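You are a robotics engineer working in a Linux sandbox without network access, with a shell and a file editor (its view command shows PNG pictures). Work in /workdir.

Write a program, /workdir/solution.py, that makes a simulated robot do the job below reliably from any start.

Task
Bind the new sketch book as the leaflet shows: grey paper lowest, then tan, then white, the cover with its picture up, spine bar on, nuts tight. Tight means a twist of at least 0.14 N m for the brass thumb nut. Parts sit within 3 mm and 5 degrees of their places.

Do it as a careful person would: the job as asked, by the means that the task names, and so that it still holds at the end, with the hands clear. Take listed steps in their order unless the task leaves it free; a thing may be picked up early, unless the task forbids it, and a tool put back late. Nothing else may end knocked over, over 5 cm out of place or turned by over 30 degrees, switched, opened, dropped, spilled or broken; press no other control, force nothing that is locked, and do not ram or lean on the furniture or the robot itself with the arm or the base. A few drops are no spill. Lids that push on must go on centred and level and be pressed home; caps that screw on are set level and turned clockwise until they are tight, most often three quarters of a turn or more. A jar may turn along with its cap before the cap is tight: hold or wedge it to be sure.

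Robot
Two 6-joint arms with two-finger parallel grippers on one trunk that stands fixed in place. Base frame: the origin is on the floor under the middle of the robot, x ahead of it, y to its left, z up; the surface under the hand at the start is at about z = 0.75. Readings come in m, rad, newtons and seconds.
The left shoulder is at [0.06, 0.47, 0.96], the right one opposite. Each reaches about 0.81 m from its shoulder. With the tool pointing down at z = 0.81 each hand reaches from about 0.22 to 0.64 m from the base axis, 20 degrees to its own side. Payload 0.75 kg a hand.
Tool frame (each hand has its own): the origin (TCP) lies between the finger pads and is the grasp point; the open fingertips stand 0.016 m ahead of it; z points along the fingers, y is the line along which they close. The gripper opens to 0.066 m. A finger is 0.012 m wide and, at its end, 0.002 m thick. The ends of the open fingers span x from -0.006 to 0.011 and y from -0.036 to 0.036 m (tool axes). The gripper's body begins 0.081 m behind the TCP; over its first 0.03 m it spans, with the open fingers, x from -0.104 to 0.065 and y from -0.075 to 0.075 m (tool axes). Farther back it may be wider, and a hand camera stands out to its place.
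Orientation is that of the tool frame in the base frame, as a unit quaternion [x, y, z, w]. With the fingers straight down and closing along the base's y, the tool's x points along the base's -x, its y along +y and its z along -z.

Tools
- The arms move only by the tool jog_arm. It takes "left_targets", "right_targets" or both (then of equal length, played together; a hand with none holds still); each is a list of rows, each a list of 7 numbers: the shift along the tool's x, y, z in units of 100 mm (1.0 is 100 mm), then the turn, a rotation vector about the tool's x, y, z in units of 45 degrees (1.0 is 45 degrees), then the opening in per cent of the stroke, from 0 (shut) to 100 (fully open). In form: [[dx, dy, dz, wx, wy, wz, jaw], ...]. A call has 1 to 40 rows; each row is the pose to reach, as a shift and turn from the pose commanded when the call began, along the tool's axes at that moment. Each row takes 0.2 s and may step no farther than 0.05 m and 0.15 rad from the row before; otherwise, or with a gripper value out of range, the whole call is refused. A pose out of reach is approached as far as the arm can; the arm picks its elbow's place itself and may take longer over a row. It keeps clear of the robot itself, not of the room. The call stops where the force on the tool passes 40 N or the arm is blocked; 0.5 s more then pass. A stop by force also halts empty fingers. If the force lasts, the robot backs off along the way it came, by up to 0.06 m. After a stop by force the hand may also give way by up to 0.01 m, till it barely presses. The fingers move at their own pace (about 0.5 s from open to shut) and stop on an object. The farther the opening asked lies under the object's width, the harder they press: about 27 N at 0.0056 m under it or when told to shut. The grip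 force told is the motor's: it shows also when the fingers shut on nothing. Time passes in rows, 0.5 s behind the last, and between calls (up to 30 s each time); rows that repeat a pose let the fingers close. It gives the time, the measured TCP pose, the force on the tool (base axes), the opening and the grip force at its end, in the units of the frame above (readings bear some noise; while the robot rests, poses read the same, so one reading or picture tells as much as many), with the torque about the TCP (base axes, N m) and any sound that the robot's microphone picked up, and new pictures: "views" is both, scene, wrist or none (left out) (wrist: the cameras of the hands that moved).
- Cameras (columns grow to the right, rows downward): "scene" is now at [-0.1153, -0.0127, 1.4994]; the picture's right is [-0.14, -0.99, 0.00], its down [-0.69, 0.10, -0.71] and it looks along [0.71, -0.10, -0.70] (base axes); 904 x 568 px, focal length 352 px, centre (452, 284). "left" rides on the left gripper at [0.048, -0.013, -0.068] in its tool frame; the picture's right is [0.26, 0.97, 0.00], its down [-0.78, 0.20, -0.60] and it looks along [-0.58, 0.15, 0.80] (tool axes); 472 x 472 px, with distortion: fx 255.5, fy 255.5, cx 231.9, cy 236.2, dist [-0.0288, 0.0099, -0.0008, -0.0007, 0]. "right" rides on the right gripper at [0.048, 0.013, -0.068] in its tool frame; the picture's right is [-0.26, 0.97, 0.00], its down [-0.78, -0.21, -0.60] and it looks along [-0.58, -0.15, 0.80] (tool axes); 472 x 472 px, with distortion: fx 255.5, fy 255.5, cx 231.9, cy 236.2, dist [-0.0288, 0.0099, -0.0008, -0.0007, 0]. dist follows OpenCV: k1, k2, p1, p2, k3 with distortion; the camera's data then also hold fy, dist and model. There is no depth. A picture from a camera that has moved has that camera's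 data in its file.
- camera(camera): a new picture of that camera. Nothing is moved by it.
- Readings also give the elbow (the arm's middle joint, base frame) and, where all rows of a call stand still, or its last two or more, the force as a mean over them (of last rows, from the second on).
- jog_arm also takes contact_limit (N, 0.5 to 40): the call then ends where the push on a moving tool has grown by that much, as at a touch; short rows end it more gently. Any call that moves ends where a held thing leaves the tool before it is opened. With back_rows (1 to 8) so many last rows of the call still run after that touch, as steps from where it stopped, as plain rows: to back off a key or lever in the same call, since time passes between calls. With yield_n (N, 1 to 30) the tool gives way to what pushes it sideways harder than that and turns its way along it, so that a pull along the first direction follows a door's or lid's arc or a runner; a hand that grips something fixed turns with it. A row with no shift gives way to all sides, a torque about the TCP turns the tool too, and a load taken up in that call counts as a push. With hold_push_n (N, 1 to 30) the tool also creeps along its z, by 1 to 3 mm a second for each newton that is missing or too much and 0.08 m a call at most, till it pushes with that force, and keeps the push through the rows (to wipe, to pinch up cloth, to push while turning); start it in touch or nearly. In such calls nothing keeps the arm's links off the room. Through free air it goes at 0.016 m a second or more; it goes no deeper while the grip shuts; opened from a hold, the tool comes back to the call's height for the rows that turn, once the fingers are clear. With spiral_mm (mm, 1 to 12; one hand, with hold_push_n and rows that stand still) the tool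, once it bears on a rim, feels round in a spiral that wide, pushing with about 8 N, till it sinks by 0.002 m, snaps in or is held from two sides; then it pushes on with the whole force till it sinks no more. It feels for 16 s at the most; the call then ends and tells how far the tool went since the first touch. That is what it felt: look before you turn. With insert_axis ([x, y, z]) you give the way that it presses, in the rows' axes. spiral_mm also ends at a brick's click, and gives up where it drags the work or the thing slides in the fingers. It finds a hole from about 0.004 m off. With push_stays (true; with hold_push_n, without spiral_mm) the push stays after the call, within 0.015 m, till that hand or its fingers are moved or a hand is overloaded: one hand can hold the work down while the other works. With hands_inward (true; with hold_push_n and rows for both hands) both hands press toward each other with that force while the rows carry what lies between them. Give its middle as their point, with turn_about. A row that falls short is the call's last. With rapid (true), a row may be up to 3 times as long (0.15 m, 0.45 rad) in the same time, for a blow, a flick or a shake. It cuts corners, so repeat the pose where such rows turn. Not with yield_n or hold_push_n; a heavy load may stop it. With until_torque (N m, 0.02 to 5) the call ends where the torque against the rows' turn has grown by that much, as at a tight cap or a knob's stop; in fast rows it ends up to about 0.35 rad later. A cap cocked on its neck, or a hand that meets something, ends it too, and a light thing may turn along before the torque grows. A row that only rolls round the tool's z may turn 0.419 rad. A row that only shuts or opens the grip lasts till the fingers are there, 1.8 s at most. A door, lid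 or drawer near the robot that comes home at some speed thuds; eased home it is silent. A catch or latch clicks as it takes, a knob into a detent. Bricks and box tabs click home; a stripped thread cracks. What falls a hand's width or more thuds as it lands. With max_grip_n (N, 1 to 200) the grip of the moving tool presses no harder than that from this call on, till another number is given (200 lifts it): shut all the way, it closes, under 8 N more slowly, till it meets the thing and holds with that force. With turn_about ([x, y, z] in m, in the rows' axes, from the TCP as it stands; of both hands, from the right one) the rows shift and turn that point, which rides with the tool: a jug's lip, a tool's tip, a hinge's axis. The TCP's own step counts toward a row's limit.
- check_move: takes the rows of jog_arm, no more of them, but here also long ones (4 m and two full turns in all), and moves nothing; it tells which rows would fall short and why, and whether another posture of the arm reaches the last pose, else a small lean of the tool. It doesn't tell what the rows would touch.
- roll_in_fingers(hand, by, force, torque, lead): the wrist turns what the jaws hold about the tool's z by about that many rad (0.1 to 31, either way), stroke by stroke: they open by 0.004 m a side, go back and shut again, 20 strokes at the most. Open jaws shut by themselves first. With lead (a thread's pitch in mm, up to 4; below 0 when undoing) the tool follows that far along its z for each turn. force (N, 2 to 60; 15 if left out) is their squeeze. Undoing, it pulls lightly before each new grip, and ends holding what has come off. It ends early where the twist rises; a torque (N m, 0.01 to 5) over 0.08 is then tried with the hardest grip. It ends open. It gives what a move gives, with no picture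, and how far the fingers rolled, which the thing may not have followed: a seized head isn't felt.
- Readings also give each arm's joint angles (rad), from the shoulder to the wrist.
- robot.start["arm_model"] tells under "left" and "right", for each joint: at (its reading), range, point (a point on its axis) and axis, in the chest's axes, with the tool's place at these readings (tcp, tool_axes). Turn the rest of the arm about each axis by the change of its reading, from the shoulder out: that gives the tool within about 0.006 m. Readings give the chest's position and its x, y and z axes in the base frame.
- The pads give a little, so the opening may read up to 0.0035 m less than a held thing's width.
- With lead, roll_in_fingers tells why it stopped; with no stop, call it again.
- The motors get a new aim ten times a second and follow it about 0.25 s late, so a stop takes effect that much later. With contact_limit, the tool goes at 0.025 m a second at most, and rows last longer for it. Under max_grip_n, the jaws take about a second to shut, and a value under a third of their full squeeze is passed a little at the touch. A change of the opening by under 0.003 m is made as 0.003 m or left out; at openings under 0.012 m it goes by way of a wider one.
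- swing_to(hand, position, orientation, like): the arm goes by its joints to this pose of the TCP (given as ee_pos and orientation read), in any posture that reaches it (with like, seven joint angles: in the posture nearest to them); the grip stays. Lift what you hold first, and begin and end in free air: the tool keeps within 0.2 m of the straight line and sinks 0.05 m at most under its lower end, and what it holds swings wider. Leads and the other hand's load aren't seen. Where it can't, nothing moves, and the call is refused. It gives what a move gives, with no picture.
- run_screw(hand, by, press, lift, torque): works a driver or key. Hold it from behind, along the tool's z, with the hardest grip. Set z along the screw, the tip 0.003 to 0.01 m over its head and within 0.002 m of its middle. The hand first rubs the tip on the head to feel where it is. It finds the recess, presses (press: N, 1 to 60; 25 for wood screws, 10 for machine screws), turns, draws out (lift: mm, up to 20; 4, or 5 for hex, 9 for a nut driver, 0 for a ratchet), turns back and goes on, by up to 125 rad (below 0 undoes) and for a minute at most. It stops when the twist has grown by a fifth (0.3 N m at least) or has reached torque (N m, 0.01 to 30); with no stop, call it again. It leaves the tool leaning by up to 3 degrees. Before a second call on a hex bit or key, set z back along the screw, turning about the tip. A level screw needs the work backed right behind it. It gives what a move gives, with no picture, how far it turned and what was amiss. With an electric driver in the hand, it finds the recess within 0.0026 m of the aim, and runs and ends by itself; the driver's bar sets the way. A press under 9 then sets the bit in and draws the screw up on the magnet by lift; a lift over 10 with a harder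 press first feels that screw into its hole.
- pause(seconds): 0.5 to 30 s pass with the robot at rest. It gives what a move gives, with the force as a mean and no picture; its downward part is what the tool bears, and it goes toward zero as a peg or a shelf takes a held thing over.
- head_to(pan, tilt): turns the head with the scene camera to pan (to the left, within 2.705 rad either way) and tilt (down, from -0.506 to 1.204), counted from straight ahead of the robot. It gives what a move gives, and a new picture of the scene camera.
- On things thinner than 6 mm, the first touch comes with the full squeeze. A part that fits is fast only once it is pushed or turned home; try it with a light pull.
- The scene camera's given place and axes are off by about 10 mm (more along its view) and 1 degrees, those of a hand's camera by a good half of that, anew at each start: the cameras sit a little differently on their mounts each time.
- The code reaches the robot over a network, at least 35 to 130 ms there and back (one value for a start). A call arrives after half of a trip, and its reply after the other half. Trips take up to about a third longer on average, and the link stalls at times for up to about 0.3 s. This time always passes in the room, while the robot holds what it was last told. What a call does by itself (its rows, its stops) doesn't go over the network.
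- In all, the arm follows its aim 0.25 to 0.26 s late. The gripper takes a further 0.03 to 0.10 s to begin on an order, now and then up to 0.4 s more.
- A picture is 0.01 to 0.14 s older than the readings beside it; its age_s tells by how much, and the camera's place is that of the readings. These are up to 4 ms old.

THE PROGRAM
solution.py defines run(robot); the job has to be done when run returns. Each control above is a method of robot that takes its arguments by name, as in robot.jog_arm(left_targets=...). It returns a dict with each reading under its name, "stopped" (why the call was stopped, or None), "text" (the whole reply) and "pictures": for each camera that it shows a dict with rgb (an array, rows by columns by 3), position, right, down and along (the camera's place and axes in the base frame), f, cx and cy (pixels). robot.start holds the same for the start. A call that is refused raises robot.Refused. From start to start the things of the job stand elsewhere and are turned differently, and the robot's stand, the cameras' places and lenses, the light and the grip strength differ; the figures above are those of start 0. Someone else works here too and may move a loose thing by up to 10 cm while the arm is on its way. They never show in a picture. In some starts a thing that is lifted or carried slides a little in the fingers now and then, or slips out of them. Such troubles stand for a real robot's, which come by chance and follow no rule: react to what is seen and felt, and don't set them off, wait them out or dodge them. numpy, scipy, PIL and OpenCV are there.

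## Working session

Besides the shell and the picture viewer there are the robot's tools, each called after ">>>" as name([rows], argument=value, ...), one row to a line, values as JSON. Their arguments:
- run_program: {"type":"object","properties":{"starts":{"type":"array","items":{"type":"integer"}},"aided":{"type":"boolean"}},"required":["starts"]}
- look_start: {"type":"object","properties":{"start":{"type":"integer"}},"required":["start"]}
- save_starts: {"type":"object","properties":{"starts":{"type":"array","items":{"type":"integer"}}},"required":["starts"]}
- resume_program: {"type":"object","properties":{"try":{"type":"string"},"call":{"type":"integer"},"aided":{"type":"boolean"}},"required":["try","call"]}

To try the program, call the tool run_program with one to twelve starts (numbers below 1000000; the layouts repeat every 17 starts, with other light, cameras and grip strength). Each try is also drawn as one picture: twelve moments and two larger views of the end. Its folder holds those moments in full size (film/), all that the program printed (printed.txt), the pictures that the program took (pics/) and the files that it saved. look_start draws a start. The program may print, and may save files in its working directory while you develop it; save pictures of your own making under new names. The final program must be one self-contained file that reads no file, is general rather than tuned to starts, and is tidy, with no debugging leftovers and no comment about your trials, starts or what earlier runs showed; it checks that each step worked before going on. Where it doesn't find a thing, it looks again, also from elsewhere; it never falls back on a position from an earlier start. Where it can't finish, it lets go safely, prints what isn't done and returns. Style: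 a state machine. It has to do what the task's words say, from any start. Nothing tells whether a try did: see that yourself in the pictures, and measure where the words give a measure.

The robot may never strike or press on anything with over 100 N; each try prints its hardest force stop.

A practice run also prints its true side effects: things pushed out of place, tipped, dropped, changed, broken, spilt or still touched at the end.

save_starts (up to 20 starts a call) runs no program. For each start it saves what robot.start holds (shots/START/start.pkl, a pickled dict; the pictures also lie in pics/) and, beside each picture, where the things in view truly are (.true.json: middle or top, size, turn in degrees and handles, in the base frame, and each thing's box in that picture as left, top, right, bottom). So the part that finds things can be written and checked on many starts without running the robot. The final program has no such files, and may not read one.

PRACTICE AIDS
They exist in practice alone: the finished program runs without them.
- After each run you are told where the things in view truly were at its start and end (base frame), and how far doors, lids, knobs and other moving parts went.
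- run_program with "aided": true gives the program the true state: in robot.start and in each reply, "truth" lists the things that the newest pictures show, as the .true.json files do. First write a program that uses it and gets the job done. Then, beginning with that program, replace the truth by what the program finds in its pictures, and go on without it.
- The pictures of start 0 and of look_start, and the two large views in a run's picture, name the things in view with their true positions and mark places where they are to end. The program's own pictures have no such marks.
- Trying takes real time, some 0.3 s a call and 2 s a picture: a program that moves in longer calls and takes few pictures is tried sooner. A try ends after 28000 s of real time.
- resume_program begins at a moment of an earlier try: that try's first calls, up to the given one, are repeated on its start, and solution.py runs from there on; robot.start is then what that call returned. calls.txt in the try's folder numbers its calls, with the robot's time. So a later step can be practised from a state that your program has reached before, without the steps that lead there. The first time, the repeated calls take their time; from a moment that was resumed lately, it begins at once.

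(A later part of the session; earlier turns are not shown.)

```bash
cd /workdir && cat src/d_model.py src/e_hand.py
```

```text
# ------------------------------------------------------------------ the kit
# The board's frame: origin on the board's top under the middle of the jig,
# x away from the robot, y towards the posts, z up.

WOOD, BEECH, WALNUT = (165, 148, 112), (160, 122, 88), (120, 82, 65)
DARK, BRASS, RUBBER = (50, 50, 56), (150, 115, 30), (45, 45, 45)

TABLE_Z, BACK_Z, WALL_Z, TIP_Z = -0.012, 0.027, 0.0315, 0.060
POST_X, POST_Y, POST_R, HOLE_R = (-0.047, 0.0, 0.047), 0.081, 0.0024, 0.0033
RACK_X, RACK_Z, SLOTS_Y = -0.010, 0.005, (-0.205, -0.250, -0.2935, -0.340)
RACK_PLAY = spread([0.002, 0.002, 0.003], [1, 0.7, 0.7])

BOARD = [
    block((-0.170, 0.350), (-0.385, 0.315), (TABLE_Z, 0), WOOD),
    block((-0.0762, 0.0762), (-0.0494, 0.1033), (0, 0.024), BEECH),
    block((-0.0763, 0.0763), (0.0955, 0.1037), (0.024, WALL_Z), BEECH),
    *(block((s * 0.0685, s * 0.0763), (-0.048, 0.1037), (0.024, WALL_Z), BEECH) for s in (-1, 1)),
    *(block((x - 0.005, x + 0.005), (0.150, 0.200), (0, 0.010), BEECH) for x in (-0.034, 0.014)),
]
TABLE = block((-0.20, 0.60), (-1.2, 0.6), (-0.04, TABLE_Z), (155, 162, 165))
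LEAFLET = Solid(shifted(0.155, -0.035) @ turned(Y, 23.5) @ shifted(0.001, 0, 0.145),
                (0.002, 0.42, 0.29), (195, 195, 198))
SURROUNDINGS = [
    TABLE, LEAFLET,
    *(block((x - 0.0067, x + 0.0067), (-0.3535, -0.1915), (0, 0.031), WALNUT) for x in (-0.0335, 0.0135)),
    # the jig's inner faces lie in shadow
    block((-0.0684, 0.0684), (0.0952, 0.0954), (0.024, WALL_Z), DARK),
    *(block((s * 0.0682, s * 0.0684), (-0.048, 0.0954), (0.024, WALL_Z), DARK) for s in (-1, 1)),
    block((-0.0684, 0.0684), (-0.048, 0.0954), (0.024, 0.0242), DARK),
]
BACK_COVER = block((-0.0675, 0.0675), (-0.095, 0.095), (0.024, BACK_Z), DARK)


def posts(low, high, places=POST_X):
    return [Solid(shifted(x, POST_Y, (low + high) / 2), (2 * POST_R, 2 * POST_R, high - low), BRASS, True)
            for x in places]


@dataclass
class Part:
    """A flat part with three holes. Its frame: origin under the middle hole, z up, x along the holes."""
    name: str
    size: tuple
    colour: tuple
    hole_y: float              # of the holes, from the part's middle
    grip: tuple = ()           # of the fingers on a plate: how far from its edge, and y from its holes

    @property
    def solid(self):
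        holes = tuple((x, self.hole_y, HOLE_R) for x in POST_X)
        return Solid(shifted(0, -self.hole_y, self.size[2] / 2), self.size, self.colour, holes=holes)

    @property
    def hold(self):
        """The tool's pose on a plate: by its faces, at the edge that is nearest to the robot."""
        way = rot(Z * -63 * DEG) @ Y
        return pose((self.grip[0] - self.size[0] / 2, self.grip[1], self.size[2] / 2), np.c_[np.cross(Z, way), Z, way])

    def in_rack(self, slot_y):
        above_foot = self.size[1] / 2 - self.hole_y
        return shifted(RACK_X, slot_y - self.size[2] / 2, RACK_Z + above_foot) @ turned(X, -90)


GREY = Part("grey paper", (0.131, 0.186, 0.005), (130, 132, 140), 0.079, (0.016, -0.125))
TAN = Part("tan paper", (0.131, 0.186, 0.005), (170, 138, 88), 0.079, (0.016, -0.125))
WHITE = Part("white paper", (0.131, 0.186, 0.005), (195, 195, 193), 0.079, (0.016, -0.125))
COVER = Part("front cover", (0.135, 0.190, 0.003), DARK, 0.081, (0.026, -0.140))
BAR = Part("spine bar", (0.135, 0.024, 0.008), WALNUT, 0.0)
PICTURE = block((-0.0357, 0.0357), (-0.1435, -0.0434), (0.003, 0.0034), (190, 200, 210))    # in the cover's frame
PLATES = (GREY, TAN, WHITE, COVER)
PARTS = (*PLATES, BAR)

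# The nut's frame: origin in its middle, z towards its closed top.
NUT = [Solid(shifted(z=0.0021), (0.0198, 0.0198, 0.0076), BRASS, True, ((0, 0, 0.0094),)),
       Solid(shifted(z=-0.00385), (0.0128, 0.0128, 0.0043), BRASS, True, ((0, 0, 0.0028),))]
NUT_RESTS = {0: 0.006, 40: 0.009, 85: 0.010, 180: 0.006}    # how a nut can lie: its lean -> height of its middle


class Finger:
    """One finger in the tool's frame, as a convex solid with three edges that show well."""
    CORNERS = np.array([[0.0092, 0, 0.016], [-0.0006, 0, 0.016], [-0.0189, 0.0049, -0.035],
                        [0.0092, 0.002, 0.016], [0.0149, 0.0139, -0.012], [0.0200, 0.0246, -0.037],
                        [0.0200, 0.0051, -0.037], [-0.0189, 0.0246, -0.035]])
    round, colour = False, RUBBER

    def __init__(self, corners):
        self.corners = corners

    @classmethod
    def pair(cls, width):
        return [cls((cls.CORNERS + [0, width / 2, 0]) * [1, side, 1]) for side in (-1, 1)]

    def at(self, T):
        return Finger(apply(T, self.corners))

    def hit(self, rays):
        planes = ConvexHull(self.corners).equations
        towards = rays @ planes[:, :3].T + 1e-12
        reach = -planes[:, 3] / towards
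        depth = np.where(towards < 0, reach, 0).max(1)
        depth[depth > np.where(towards > 0, reach, np.inf).min(1)] = np.inf
        return depth, np.zeros_like(rays)

    def outline(self, eye, step=0.0005):
        points, ways = [], []
        for a, b in self.corners[[[0, 1], [1, 2], [3, 4]]]:
            s = np.arange(2 * step, norm(b - a) - 2 * step, step)
            points.append(a + s[:, None] * unit(b - a))
            ways.append(np.tile(unit(b - a) * step, (len(s), 1)))
        return np.vstack(points), np.vstack(ways), np.zeros(sum(map(len, points)), bool)


@functools.cache
def hand_skin(width):
    """Points on the outside of the fingers, the camera, the gripper's body and the wrist, in the tool's frame."""
    share = np.linspace(0, 1, 12)[:, None]
    points = [a + share * (b - a) for finger in Finger.pair(width)
              for a, b in itertools.combinations(finger.corners, 2)]
    for x, y, z in (((-0.025, 0.025), width / 2 + 0.03, (-0.055, -0.045)),
                    ((-0.03, 0.03), width / 2 + 0.04, (-0.081, -0.06)),
                    ((0.03, 0.065), 0.03, (-0.111, -0.057)), ((-0.04, 0.04), 0.075, (-0.111, -0.081)),
                    ((-0.108, 0), 0.04, (-0.17, -0.078)), ((-0.14, -0.11), 0.04, (-0.18, -0.10)),
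                    ((-0.04, 0.04), 0.04, (-0.24, -0.111))):
        axes = [np.linspace(low, high, 2 + int((high - low) / 0.012)) for low, high in (x, (-y, y), z)]
        points.append(np.stack(np.meshgrid(*axes), -1).reshape(-1, 3))
    return np.vstack(points)


# ------------------------------------------------------------------ the arms

UPPER_ARM, FOREARM, WRIST = np.array([0.05955, 0, 0.3]), 0.3, 0.1998
LOW = np.array([-3.0, -1.78, 0.06, -3.0, -1.80, -3.0])
HIGH = np.array([3.0, 1.20, 3.05, 3.0, 2.15, 3.0])
ADAPTATION = np.array([0.3, 0.5, 0.5, 0.2, 0.2, 0.2])
REACH = 0.588      # from the shoulder to the wrist, short of the stretched arm
STROKE = 0.066
DOWN = turned(Y, 180)
WRIST_DOWN = np.array([0, 0, 1.5, 0, 1.5, 0])            # the posture for work from above
WRIST_UP = np.array([0.8, 0, 2.5, 1.0, -0.6, -0.6])      # the right arm's posture with a plate


class Trouble(Exception):
    """A step didn't work."""


def forward(q):
    """The tool's pose from the shoulder."""
    upper = rot(Z * q[0]) @ rot(Y * q[1])
    fore = upper @ rot(Y * q[2])
    R = fore @ rot(Z * q[3]) @ rot(Y * q[4]) @ rot(Z * q[5])
    return pose(upper @ UPPER_ARM + fore[:, 2] * FOREARM + R[:, 2] * WRIST, R)


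def backward(T, near):
    """The joint angles for a pose from the shoulder, elbow up, or None."""
    w = T[:3, 3] - T[:3, 2] * WRIST
    upper, kink = norm(UPPER_ARM), math.atan2(UPPER_ARM[0], UPPER_ARM[2])
    cosine = (w @ w - upper ** 2 - FOREARM ** 2) / (2 * upper * FOREARM)
    if abs(cosine) > 0.995:
        return None
    bend = math.acos(cosine)
    waist = math.atan2(w[1], w[0])
    lift = (math.atan2(norm(w[:2]), w[2]) - kink
            - math.atan2(FOREARM * math.sin(bend), upper + FOREARM * cosine))
    M = (rot(Z * waist) @ rot(Y * (lift + bend + kink))).T @ T[:3, :3]
    both = [np.array([waist, lift, bend + kink, math.atan2(s * M[1, 2], s * M[0, 2]),
                      s * math.acos(np.clip(M[2, 2], -1, 1)), math.atan2(s * M[2, 1], -s * M[2, 0])])
            for s in (1, -1)]
    return min(both, key=lambda q: np.abs(q - near)[:5].sum())


def loads(q):
    """Lever arms of the arm's weight at the shoulder, the elbow and the wrist."""
    wrist = forward(q)[:2, 2] @ [math.cos(q[0]), math.sin(q[0])]
    elbow = 0.3 * math.sin(q[1] + q[2]) + 0.06 * wrist
    return np.array([0.474 * math.sin(q[1] + 0.196) + elbow, elbow, wrist])


def dead_band(q):
    """By how much a resting joint's command exceeds its reading: the middle and half the width."""
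    shoulder, elbow, _ = loads(q)
    return (np.array([0, -0.037 * shoulder - 0.003, -0.017 * elbow, 0, 0, 0]),
            np.array([0.0025, 0.005 + 0.024 * abs(shoulder), 0.003 + 0.008 * abs(elbow), 0.002, 0.003, 0.003]))


def between(A, B, step, turn):
    """Poses along the straight way from A to B, without A."""
    twist = to_twist(inv(A) @ B)
    n = max(1, math.ceil(max(norm(twist[:3]) / step, norm(twist[3:]) / turn)))
    return [A @ from_twist(twist * k / n) for k in range(1, n + 1)]


class Link:
    """The robot with its newest readings."""

    def __init__(self, robot):
        self.robot, self.now = robot, dict(robot.start)

    def call(self, name, **arguments):
        try:
            reply = getattr(self.robot, name)(**arguments)
        except self.robot.Refused as refusal:
            raise Trouble(f"{name} was refused: {refusal}")
        self.now.update(reply)
        return reply

    def view(self, camera):
        return View(self.call("camera", camera=camera)["pictures"][camera])


class Hand:
    """One arm. It is moved in the board's frame and learns its own errors from its camera.

    The errors are a Kalman filter's state: the joints' offsets, their sag, the
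    board's place and the camera's seat.
    """
    JOINTS, SAG, BOARD, SEAT = slice(0, 6), slice(6, 9), slice(9, 15), slice(15, 21)

    def __init__(self, link, side):
        self.link, self.side = link, side
        s = 1 if side == "left" else -1
        self.signs = np.array([-s, 1, 1, -s, 1, -s])
        self.shoulder = shifted(0.06, 0.47 * s, 0.96)
        along, right = np.array([-0.5764, 0.153 * s, 0.8027]), np.array([0.2562 * s, 0.9666, 0])
        self.seat = pose((0.0476, -0.0127 * s, -0.068), upright(np.c_[right, np.cross(along, right), along]))
        self.opening = self.width       # what the fingers are told with every move
        self.forget_command()
        self.start_afresh()

    def start_afresh(self):
        self.board, self.errors = np.eye(4), np.zeros(21)
        self.lost = 0                   # pictures in a row in which it hasn't found the board
        self.doubt = np.diag(np.r_[np.array([0.5, 0.7, 0.7, 1.2, 1.2, 3.5, 0.5, 0.5, 0.3]) * DEG,
                                   0.015, 0.015, 0.003, np.array([0.15, 0.15, 1.2]) * DEG,
                                   0.004, 0.004, 0.006, np.full(3, 0.35 * DEG)] ** 2)

    # ---- where it is

    @property
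    def angles(self):
        return np.array(self.link.now[self.side + "_joint angles"])[[0, 1, 3, 4, 5, 6]] * self.signs

    @property
    def width(self):
        return self.link.now[self.side + "_grip_width"]

    @property
    def jaw(self):
        return float(np.clip(self.opening / STROKE * 100, 0, 100))

    def holds(self, width, within=0.003):
        return (self.link.now[self.side + "_finger_force"] > 3
                and abs(self.width + 0.0007 - width) < min(within, width * 0.6))

    @property
    def twist(self):
        """The torque with which the tool turns something clockwise."""
        return -self.tool[:3, 2] @ self.link.now[self.side + "_torque"]

    def bent(self, q, errors):
        return errors[self.JOINTS] + np.insert(errors[self.SAG] * loads(q), [0, 2, 3], 0)

    def root(self, errors):
        return inv(self.board @ from_twist(errors[self.BOARD])) @ self.shoulder

    def tool_at(self, q, errors):
        return self.root(errors) @ forward(q + self.bent(q, errors))

    @property
    def tool(self):
        return self.tool_at(self.angles, self.errors)

    @property
    def mount(self):
        return self.seat @ from_twist(self.errors[self.SEAT])

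    @property
    def camera(self):
        return self.tool @ self.mount

    def solve(self, T, near=WRIST_DOWN, roll=None):
        """The readings at which the tool truly has the pose T (but for its roll, if given), or None."""
        q = backward(inv(self.root(self.errors)) @ T, near)
        if q is None:
            return None
        q = q - self.bent(q, self.errors)
        q[5] = (q[5] + math.pi) % (2 * math.pi) - math.pi if roll is None else roll
        return q if (q > LOW).all() and (q < HIGH).all() else None

    def stretch(self, T):
        """How far the wrist is from the shoulder with the tool at T."""
        return norm(T[:3, 3] - T[:3, 2] * WRIST - self.root(self.errors)[:3, 3])

    def within_reach(self, T):
        """The pose T, leaning back towards the shoulder as far as the arm needs."""
        axis = unit(np.cross(T[:3, 3] - self.root(self.errors)[:3, 3], Z))
        leaning = (pose(T[:3, 3], rot(axis * degrees * DEG) @ T[:3, :3]) for degrees in range(45))
        return next((U for U in leaning if self.stretch(U) < REACH), T)

    def outwards(self, place):
        """The heading from the shoulder to a place, in degrees."""
        x, y = place[:2] - self.root(self.errors)[:2, 3]
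        return math.atan2(y, x) / DEG

    def fits(self, T, obstacles, width, room=0.0015):
        """Whether the arm reaches T from above and the hand has room there."""
        q = self.solve(T)
        if self.stretch(T) > REACH or q is None or np.minimum(q - LOW, HIGH - q)[3:].min() < 0.3:
            return False
        points = apply(T, hand_skin(width))
        return all(solid.distance(points).min() > room for solid in obstacles)

    # ---- what it sees

    def look(self):
        view = self.link.view(self.side)
        view.pose = self.camera
        for finger in placed(inv(self.mount), Finger.pair(self.width)):
            corners = finger.corners[:, :2] / np.maximum(finger.corners[:, 2:], 0.004) * view.focal + view.centre
            tip = corners[:2].mean(0)
            outline = np.vstack([corners, tip + 4 * (corners[[2, 5]] - tip)])
            cv2.fillConvexPoly(view.mask, cv2.convexHull(outline.astype(np.int32)), 1)
        view.mask = cv2.dilate(view.mask, np.ones((9, 9), np.uint8))
        return view

    def _slopes(self, predict):
        T = predict(self.errors)
        return T, np.array([to_twist(inv(T) @ predict(self.errors + 1e-5 * e)) / 1e-5 for e in np.eye(21)]).T

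    def _learn(self, view, model, others, predict, samples, least):
        """Locates a model whose pose in the camera's frame depends on the errors, and updates these."""
        guess, J = self._slopes(predict)
        noise = spread(0.0003, 0.05) ** 2
        fit = locate(view, model, others, guess, np.linalg.cholesky(2 * J @ self.doubt @ J.T + 5 * noise), samples)
        if fit.share < least or fit.count < 40:
            return None
        before, information = self.errors.copy(), fit.information @ inv(np.eye(6) + noise @ fit.information)
        for _ in range(2):
            T, J = self._slopes(predict)
            doubt = inv(inv(self.doubt) + J.T @ information @ J)
            miss = to_twist(inv(T) @ fit.place) + J @ (self.errors - before)
            self.errors = before + doubt @ J.T @ information @ miss
        self.doubt = doubt
        return fit

    def learn_seat(self, view, scenery):
        """Finds the camera's seat from the fingers' edges."""
        mask, view.mask = view.mask, np.zeros_like(view.mask)
        fit = self._learn(view, Finger.pair(self.width), placed(inv(view.pose), scenery),
                          lambda errors: inv(self.seat @ from_twist(errors[self.SEAT])), 3000, 0.6)
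        view.mask = mask
        return fit is not None

    def learn_place(self, view, model, scenery, samples=600):
        """Finds the hand's true pose from a picture of things whose place on the board is known."""
        q, camera, doubt = self.angles, view.pose, self.doubt.copy()

        def predict(errors):
            return inv(self.tool_at(q, errors) @ self.seat @ from_twist(errors[self.SEAT])) @ camera

        for samples, least in ((samples, 0.4), (4000, 0.55)):
            fit = self._learn(view, placed(inv(camera), model), placed(inv(camera), scenery), predict, samples, least)
            if fit:
                view.pose, self.lost = camera @ inv(fit.place), 0
                return
            self.doubt_board(0.01)
        self.doubt = doubt
        self.lost += 1

    def doubt_board(self, shift):
        """Allows for the loose board having been pushed."""
        self.doubt[self.BOARD, self.BOARD] += np.diag([shift, shift, 0, 0, 0, 2 * shift]) ** 2

    # ---- how it moves

    def play(self, commands):
        """Sends joint commands as rows. Returns why the move was stopped, or None."""
        path = [self.command]
        for q in commands:
            for n in itertools.count(1):
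                leg = np.linspace(path[-1], q, n + 1)
                steps = np.array([to_twist(inv(forward(a)) @ forward(b)) for a, b in zip(leg, leg[1:])])
                if max(norm(steps[:, :3], axis=1).max() / 0.045, norm(steps[:, 3:], axis=1).max() / 0.135,
                       np.abs(leg[1] - leg[0]).max() / 0.2) <= 1:
                    break
            path += list(leg[1:])
        for first in range(1, len(path), 40):
            chunk, back = path[first:first + 40], inv(forward(self.command))
            rows = [[*map(float, to_twist(back @ forward(q)) * np.repeat([10, 4 / math.pi], 3)), self.jaw]
                    for q in chunk]
            stopped = self.link.call("jog_arm", **{self.side + "_targets": rows})["stopped"]
            self.doubt[self.JOINTS, self.JOINTS] += np.diag(
                np.minimum(np.abs(chunk[-1] - self.command), 0.1) * 0.02) ** 2
            self.command = chunk[-1]
            if stopped:
                self.forget_command()
                return stopped
        return None

    def forget_command(self):
        """Reckons the robot's command anew from the readings, after the robot has changed it by itself."""
        self.command = self.angles + dead_band(self.angles)[0]
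        self.long_moves = 0
        self.slack = np.zeros((2, 6))      # what each joint needs beyond its dead band, going down and going up

    def drive(self, path):
        """Goes through joint angles, with each command set beyond the joint's friction."""
        travel = np.ptp([self.angles, *path], axis=0)
        self.slack *= np.exp(-travel / 0.3)
        commands, last, lead, way = [], self.angles, self.command - self.angles, np.zeros(6, int)
        for q in path:
            moves = np.abs(q - last) > 0.0014
            way = np.where(moves, np.sign(q - last), way).astype(int)
            middle, half = dead_band(q)
            lead = np.where(way == 0, lead, middle + way * half + np.where(way > 0, *self.slack[::-1]))
            last = np.where(moves, q, last)
            commands.append(last + lead)
        stopped = self.play(commands)
        if stopped:
            return stopped
        short = (last - self.angles) * (way != 0)
        if np.abs(short).max() > 0.1:
            self.forget_command()
        elif travel.max() > 0.15:
            self.long_moves += 1
            drift = short * max(0.15, 1 / (self.long_moves + 0.3))
            self.command, short = self.command - drift, short - drift
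        self.slack = np.clip(self.slack + short * np.where([way < 0, way > 0], ADAPTATION, 0.2), -0.015, 0.015)
        return None

    def plan(self, poses, step, whole=True):
        path = [self.angles]
        for here, goal in zip([self.tool, *poses], poses):
            for T in between(here, goal, step, step * 3.3):
                q = self.solve(T, path[-1])
                if q is None and whole:
                    raise Trouble(f"the {self.side} hand can't reach {np.round(T[:3, 3], 3)}")
                path += [] if q is None else [q]
        return path[1:]

    def swing(self, T):
        """Moves the tool straight to T, while the last joint takes the way that its range leaves."""
        here, path, end = self.tool, [self.angles], self.solve(T)
        if end is None:
            raise Trouble(f"the {self.side} hand can't reach {np.round(T[:3, 3], 3)}")
        bend = unit(np.cross(here[:3, 2], T[:3, 2])) * math.acos(np.clip(here[:3, 2] @ T[:3, 2], -1, 1))
        way = T[:3, 3] - here[:3, 3]
        n = math.ceil(max(norm(way) / 0.035, (norm(bend) + abs(end[5] - path[0][5])) / 0.12, 1))
        for s in np.arange(1, n + 1) / n:
            U = pose(here[:3, 3] + s * way, rot(s * bend) @ here[:3, :3])
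            q = self.solve(U, WRIST_DOWN, (1 - s) * path[0][5] + s * end[5])
            path += [] if q is None else [q]
        self.go(path[1:])

    def go(self, path):
        stopped = self.drive(path)
        if stopped:
            raise Trouble(f"the {self.side} arm was stopped: {stopped}")

    def move(self, *poses, step=0.035):
        """Moves the tool along straight lines through poses."""
        self.go(self.plan(poses, step))

    def withdraw(self, *poses, step=0.02):
        """As move, but only as far as the arm reaches."""
        self.go(self.plan(poses, step, whole=False))

    def settle(self, T, within=0.001, tries=3):
        """Corrects the pose until the tool is at T."""
        for _ in range(tries):
            miss = to_twist(inv(self.tool) @ T)
            if norm(miss[:3]) < within and norm(miss[3:]) < 8 * within:
                return
            self.move(T, step=0.01)

    def lower(self, T, within, tries=4):
        """Comes down to T and corrects the pose sideways, but never upwards."""
        for _ in range(tries):
            self.move(shifted(z=np.clip(self.tool[2, 3] - T[2, 3], -0.002, 0)) @ T, step=0.008)
            miss = (self.tool - T)[:3, 3]
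            if norm(miss[:2]) < within and -0.004 < miss[2] < 0.002:
                return

    def lean_down(self, shoulder, elbow, rows=1):
        """Sets two resting joints' commands, in halves of their dead bands, so that the hand doesn't creep upwards."""
        command, (middle, half) = self.command.copy(), dead_band(self.angles)
        command[1:3] = (self.angles + middle)[1:3] + half[1:3] * [shoulder, elbow]
        self.play([command] * rows)

    def roll(self, angle, step=0.4):
        """Turns the last joint alone."""
        n = math.ceil(abs(angle) / step)
        rows = [[0, 0, 0, 0, 0, float(angle * k / n * 4 / math.pi), self.jaw] for k in range(1, n + 1)]
        self.command = self.command + [0, 0, 0, 0, 0, angle]
        if self.link.call("jog_arm", **{self.side + "_targets": rows})["stopped"]:
            self.forget_command()

    def grip(self, opening, rows=3):
        self.opening = opening
        self.play([self.command] * rows)
```

```bash
cd /workdir && cat src/f_search.py src/g_bench.py
```

```text
# ------------------------------------------------------------------ searching

def brassiness(rgb):
    """About 0.25 for brass and under 0.1 for wood, whatever the brightness."""
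    return (rgb[..., 1] - rgb[..., 2]) / (rgb.sum(-1) + 15)


def matt_colours(view, pixels):
    """Red, green and blue at a grid of pixels, with the lamp's white reflections on brass painted over."""
    rgb = view.rgb.astype(np.float32)
    brass = brassiness(rgb) > 0.15
    brightest = cv2.blur(rgb, (5, 5)).max((0, 1))
    _, labels, boxes, _ = cv2.connectedComponentsWithStats(
        (rgb > brightest * [0.92, 0.85, 0.2]).all(2).astype(np.uint8))
    for k in np.flatnonzero((boxes[:, 4] > 20) & (boxes[:, 4] < 6000)):
        glare = labels == k
        if brass[cv2.dilate(glare.astype(np.uint8), np.ones((7, 7))) > glare].mean() > 0.15:
            rgb[glare] = BRASS
    return cv2.remap(cv2.GaussianBlur(rgb, (0, 0), 1), pixels.astype(np.float32), None, cv2.INTER_LINEAR)


class Plan:
    """The work area as a picture shows it, redrawn from above at some height over whatever lies there."""
    CELL = 0.003
    PLACES = np.stack(np.meshgrid(np.arange(-0.21, 0.30, CELL), np.arange(-0.15, 0.52, CELL), indexing="ij"), -1)

    def __init__(self, view, scenery, height):
        z = np.maximum(ground([solid for solid in scenery if solid is not LEAFLET], self.PLACES), TABLE_Z)
        self.points = np.dstack([self.PLACES, z.reshape(self.PLACES.shape[:2]) + height])
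        seen = apply(inv(view.pose), self.points)
        pixels = view.project(seen)
        self.shown = view.shows(pixels) & (seen[..., 2] > 0.02)
        depth, behind, _ = cast(placed(inv(view.pose), scenery), seen[self.shown], Z)
        rgb = matt_colours(view, pixels)
        wood = rgb[self.shown][(behind == WOOD).all(1)]
        self.shown[self.shown] = depth > 1
        self.rgb = rgb * (WOOD / np.median(wood, 0) if len(wood) > 100 else 1)

    def tint(self, weights, low, high):
        """From 0 to 1 as a mix of red, green and blue grows from low to high, whatever the brightness."""
        return np.clip((self.rgb @ weights / (self.rgb.sum(2) + 15) - low) / (high - low), 0, 1) * self.shown

    def match(self, likeness, length, width, degrees=0):
        """How well a patch of this size, with nothing alike around it, fits at each cell."""
        reach = np.arange(-30, 31) * self.CELL
        local = np.stack(np.meshgrid(reach, reach, indexing="ij"), -1) @ turned(Z, degrees)[:2, :2]
        beyond = (np.abs(local) - [length / 2, width / 2]).max(2)
        inside, around = beyond < 0, (beyond > 0.006) & (beyond < 0.015)
        return cv2.filter2D(likeness, -1, inside / inside.sum() - around / around.sum(), borderType=cv2.BORDER_CONSTANT)


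def spot_nuts(view, scenery):
    """Where a picture shows brass things of a nut's size."""
    plan = Plan(view, scenery, 0.007)
    brass = plan.tint([0, 1, -1], 0.11, 0.19)
    count, labels = cv2.connectedComponents((plan.match(brass, 0.016, 0.016) > 0.55).astype(np.uint8))
    spots = [plan.points[labels == k].mean(0) for k in range(1, count)]
    return [np.average(plan.points, (0, 1),
                       (brass * (norm(plan.PLACES - p[:2], axis=2) < 0.018))[..., None].repeat(3, 2))
            for p in spots]


def spot_bar(view, scenery):
    """The bar's pose as a picture shows it, or None."""
    plan = Plan(view, scenery, 0.008)
    on_jig = np.abs(plan.points[..., 2] - 0.0375) < 0.0125
    walnut = plan.tint([1, -1, 0], 0.055, 0.09) * (plan.rgb.sum(2) < 0.8 * sum(WOOD)) * ~on_jig
    ways = range(-90, 90, 6)
    scores = np.array([plan.match(walnut, *BAR.size[:2], degrees) for degrees in ways])
    way, *cell = np.unravel_index(scores.argmax(), scores.shape)
    if scores.max() < 0.4:
        return None
    guess = shifted(*plan.PLACES[tuple(cell)]) @ turned(Z, ways[way])
    under = ground(scenery, apply(guess, np.outer(np.linspace(-0.06, 0.06, 25), X))[:, :2]).max()
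    fit = find(view, [BAR.solid], scenery, shifted(z=under) @ guess, spread([0.008, 0.005, 0.002], [1, 2, 3]), 2000)
    return fit.place if fit.share > 0.5 else None


def find_nut(view, scenery, guess, doubt=0.002, degrees=0, samples=0):
    """Fits a nut that may have shifted and turned on what it lies on."""
    sigma = adjoint(pose(R=guess[:3, :3].T)) @ spread([doubt, doubt, 0.0007], [0, 0, degrees])
    return find(view, NUT, scenery, guess, sigma, samples, 3)


def shows_hole(view, T):
    """Whether the underside of a nut at T is dark in its middle."""
    a = np.arange(0, 2 * math.pi, 0.5)
    middle, ring = (view.colours(view.project(apply(inv(view.pose) @ T,
                                                    np.c_[r * np.cos(a), r * np.sin(a), 0 * a - 0.006])))
                    for r in (0.001, 0.005))
    return np.median(middle[:, 0]) < 0.6 * np.percentile(ring[:, 0], 30)


def resting_nut(sights, scenery):
    """A nut's pose from two sights of it, each a picture and a spot; None where they disagree."""
    eyes = np.array([view.pose[:3, 3] for view, _ in sights])
    rays = unit(np.array([spot for _, spot in sights]) - eyes)
    nearest = eyes + np.linalg.lstsq((rays * [[1], [-1]]).T, eyes[1] - eyes[0], rcond=None)[0][:, None] * rays
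    middle = nearest.mean(0)
    floors = ground(scenery, middle[:2] + 0.004 * np.array([[0, 0], [1, 0], [-1, 0], [0, 1], [0, -1]]))
    floor = floors[np.abs(middle[2] - 0.008 - floors).argmin()]
    if norm(nearest[0] - nearest[1]) > 0.005 or abs(middle[2] - 0.008 - floor) > 0.012:
        return None
    options = []
    for tilt, height in NUT_RESTS.items():
        starts = eyes + rays * (floor + height - eyes[:, 2:]) / rays[:, 2:]
        for way in range(0, 360, 30) if tilt % 180 else [0]:
            fits = [find_nut(view, scenery, shifted(*p) @ turned(Z, way) @ turned(Y, tilt),
                             0.002, 10 * bool(tilt % 180))
                    for (view, _), p in zip(sights, starts)]
            merit = np.mean([fit.merit for fit in fits]) + 0.03 * (tilt == 0)
            if tilt == 180:
                merit += 0.8 * np.mean([shows_hole(view, fit.place) for (view, _), fit in zip(sights, fits)]) - 0.3
            options.append((merit, pose(np.mean([fit.place[:3, 3] for fit in fits], 0),
                                        upright(sum(fit.place[:3, :3] for fit in fits)))))
    merit, T = max(options, key=lambda option: option[0])
    say('rest', {t: round(max(m for m, U in options if abs(lean(U) - t) < 3), 2) for t in NUT_RESTS}, (T[:3, 3] * 1000).round(1), T[:3, 2].round(2), 'tri', (middle * 1000).round(1))
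    return T if merit > 0.45 else None


def read_rack(view, scenery):
    """Which plate stands in which slot, by the colours of their near edges: name -> pose. None if that isn't plain."""
    colours = []
    for y in SLOTS_Y:
        fit, part = max(((find(view, [part.solid], scenery, part.in_rack(y), RACK_PLAY, 300), part) for part in PLATES),
                        key=lambda pair: pair[0].merit)
        edge = np.linspace([-part.size[0] / 2, -0.16, part.size[2] / 2],
                           [-part.size[0] / 2, -0.04, part.size[2] / 2], 30)
        pixels = view.project(apply(inv(view.pose) @ fit.place, edge))
        if fit.share < 0.3 or view.shows(pixels).sum() < 5:
            return None
        colours.append(np.median(view.colours(pixels)[view.shows(pixels)], 0))
        say('slot', part.name, round(fit.share, 2), colours[-1].round(), view.shows(pixels).sum())
    brightness, _, yellow = np.array(colours).T
    tan = np.argmax(yellow / (brightness + 30))
    cover, grey, white = (slot for slot in np.argsort(brightness) if slot != tan)
    if brightness[white] < 1.15 * brightness[grey] or brightness[grey] < 1.3 * brightness[cover]:
        return None
    return {part.name: part.in_rack(SLOTS_Y[slot]) for part, slot in zip(PLATES, (grey, tan, white, cover))}


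def shows_colour(view, scenery, colour, rather_than):
    """Whether the top of the book is more like one colour than like another, next to the posts."""
    plan = Plan(view, scenery, 0.001)
    beside = plan.shown & (np.abs(plan.PLACES - [0, POST_Y - 0.02]) < [0.05, 0.012]).all(2)
    if not beside.any():
        return False
    seen = np.median(plan.rgb[beside], 0)
    say('colour', seen.round(), [round(norm(OPPONENT @ np.log(seen / c)), 2) for c in (colour, rather_than)])
    return norm(OPPONENT @ np.log(seen / colour)) < norm(OPPONENT @ np.log(seen / rather_than))


def shows_picture(view, cover):
    """Whether the cover at a pose has its light picture on the side that is seen."""
    grid = np.stack(np.meshgrid(np.linspace(-0.025, 0.025, 7),
                                np.linspace(-0.004, 0.004, 3), [0.003]), -1).reshape(-1, 3)
    picture, margin = (np.median(view.colours(view.project(apply(inv(view.pose) @ cover @ shifted(y=y), grid)))[:, 0])
                       for y in (-0.06, -0.025))
    say('picture', picture, margin)
    return picture > 1.5 * margin


def nut_on_post(view, scenery, guess, doubt, least):
    """The pose of an upright nut near a guess; None if less than a share of it shows there."""
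    fit = find(view, NUT, scenery, guess, spread([doubt, doubt, 0.002], 0), 600, 3)
    a = np.arange(0, 2 * math.pi, 0.3)
    top = apply(inv(view.pose) @ fit.place, np.c_[0.007 * np.cos(a), 0.007 * np.sin(a), 0 * a + 0.006])
    brass = np.median(brassiness(matt_colours(view, view.project(top[None]))))
    say('  post', tw(inv(guess) @ fit.place), round(fit.share, 2), round(brass, 3))
    return fit.place if fit.share > least and brass > 0.12 and norm((fit.place - guess)[:2, 3]) < 0.006 else None


# ------------------------------------------------------------------ the work

SEATED_Z, ON_TIP_Z = 0.0596, 0.0643    # of a nut's middle: about to bear on the bar, and just set on its post


class Bench:
    """What is known of the work: where things are, and how far the book has got."""

    def __init__(self):
        self.book = np.eye(4)      # the back cover's pose
        self.rack = {part.name: part.in_rack(y) for part, y in zip(PLATES, SLOTS_Y)}    # the plates that stand there
        self.stack = [BACK_COVER]  # the book's parts so far, lowest first, in the book's frame
        self.spots = []            # where loose nuts were last seen
        self.heights = {}          # posts that bear a nut: x -> the nut's height
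        self.firm = Counter()      # post -> strokes in which its nut has taken the full twist
        self.post = None           # the post that is being worked on

    @property
    def part(self):
        """The flat part that comes next; None when all are on."""
        return (*PARTS, None)[len(self.stack) - 1]

    @property
    def stack_z(self):
        return BACK_Z + sum(part.size[2] for part in PARTS[:len(self.stack) - 1])

    @property
    def free_posts(self):
        return [x for x in POST_X if x not in self.heights]

    def on_post(self, x, height):
        return self.book @ shifted(x, POST_Y, height)

    # ---- solids in the book's frame

    def tips(self):
        return posts(max(self.stack_z, TIP_Z - 0.012), TIP_Z - 0.0005, self.free_posts)

    def picture(self):
        """The cover's picture, once the cover lies on the book."""
        return [PICTURE.at(cover.place @ inv(COVER.solid.place)) for cover in self.stack[len(PLATES):len(PLATES) + 1]]

    def nuts(self):
        """The nuts on the posts that aren't being worked on."""
        return [solid.at(shifted(x, POST_Y, z)) for x, z in self.heights.items() if x != self.post for solid in NUT]

    def surface(self):
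        """What shows of the book from above and can't swivel on the posts unseen."""
        return self.stack[-1:] + self.tips() + (self.picture() if self.part else self.nuts())

    # ---- solids in the board's frame

    def rack_solids(self, but=None):
        return [part.solid.at(self.rack[part.name]) for part in PLATES if part.name in self.rack and part is not but]

    def movable(self, but=None):
        book = self.stack + self.picture() + posts(BACK_Z, TIP_Z - 0.001) + self.nuts()
        return placed(self.book, book) + self.rack_solids(but)

    def scenery(self, but=None):
        return BOARD + SURROUNDINGS + self.movable(but)

    def obstacles(self, but=None):
        """The scenery with the loose nuts, but for the one at a place."""
        others = [p for p in self.spots if but is None or norm(p[:2] - but[:2]) > 0.015]
        return self.scenery() + [Solid(pose(p), (0.022, 0.022, 0.022), BRASS, True) for p in others]

    def off_ground(self, T, width, gap=0.002):
        """The tool's pose T, raised as far as the fingertips need to stay off what is under them."""
        tips = apply(T, np.vstack([finger.corners[:2] for w in (width, min(width, 0.02)) for finger in Finger.pair(w)]))
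        return shifted(z=max(0, (ground(self.scenery(), tips[:, :2]) + gap - tips[:, 2]).max())) @ T

    def hidden(self, spot, eye):
        """The share of a nut at a spot that the scenery hides from an eye."""
        rays = spot + 0.009 * np.array([X, -X, Y, -Y]) - 0.002 * Z - eye
        return np.mean(cast(placed(pose(-eye), self.scenery()), rays, Z)[0] < 1)

    # ---- measuring; `extra` are further solids in the picture

    def bearings(self, hand, samples=600, extra=(), landmarks=(), trust_book=True):
        """A picture from a hand, which also corrects the hand's idea of where it is."""
        view, book = hand.look(), placed(self.book, self.surface()) if trust_book else []
        hand.learn_place(view, BOARD + book + list(landmarks), SURROUNDINGS + self.movable() + list(extra), samples)
        say('   not placed') if hand.lost else None
        return view

    def loose_nuts(self, view):
        """Where a picture shows nuts that aren't on the posts."""
        return [p for p in spot_nuts(view, self.scenery())
                if all(norm(p[:2] - self.on_post(x, 0)[:2, 3]) > (0.011 if x in self.heights else 0.005)
                       for x in POST_X)]

    def fit_book(self, view, model, others, searches, play, spacing):
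        """The best fit of some of the book's solids in ever wider searches. But for play, it slides along y only."""
        others, fits = BOARD + SURROUNDINGS + self.rack_solids() + others, []
        for doubt, samples in searches:
            sigma = adjoint(shifted(0, POST_Y)) @ spread([0.001 * play, doubt, 0], [0, 0, 0.5 * play])
            fits.append(find(view, model, others, self.book, sigma, samples, spacing))
            if fits[-1].share > 0.6:
                break
        return max(fits, key=lambda fit: fit.merit)

    def find_book(self, view, extra=(), play=1.0):
        """Measures the book's pose by its top and its posts."""
        others = placed(self.book, self.stack[:-1]) + list(extra)
        fit = self.fit_book(view, self.surface(), others, ((0.002, 600), (0.015, 3000)), play, 5)
        if fit.share > 0.3:
            self.book = fit.place
        say('book', tw(self.book), round(fit.share, 2))

    def find_posts(self, view, extra=()):
        """Measures the book's pose by the tips of its posts."""
        others = placed(self.book, self.stack) + list(extra)
        fit = self.fit_book(view, self.tips(), others, ((0.001, 300), (0.005, 2000)), 0.75, 3)
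        if fit.share > 0.4:
            self.book = fit.place
        say('posts', tw(self.book), round(fit.share, 2))
```

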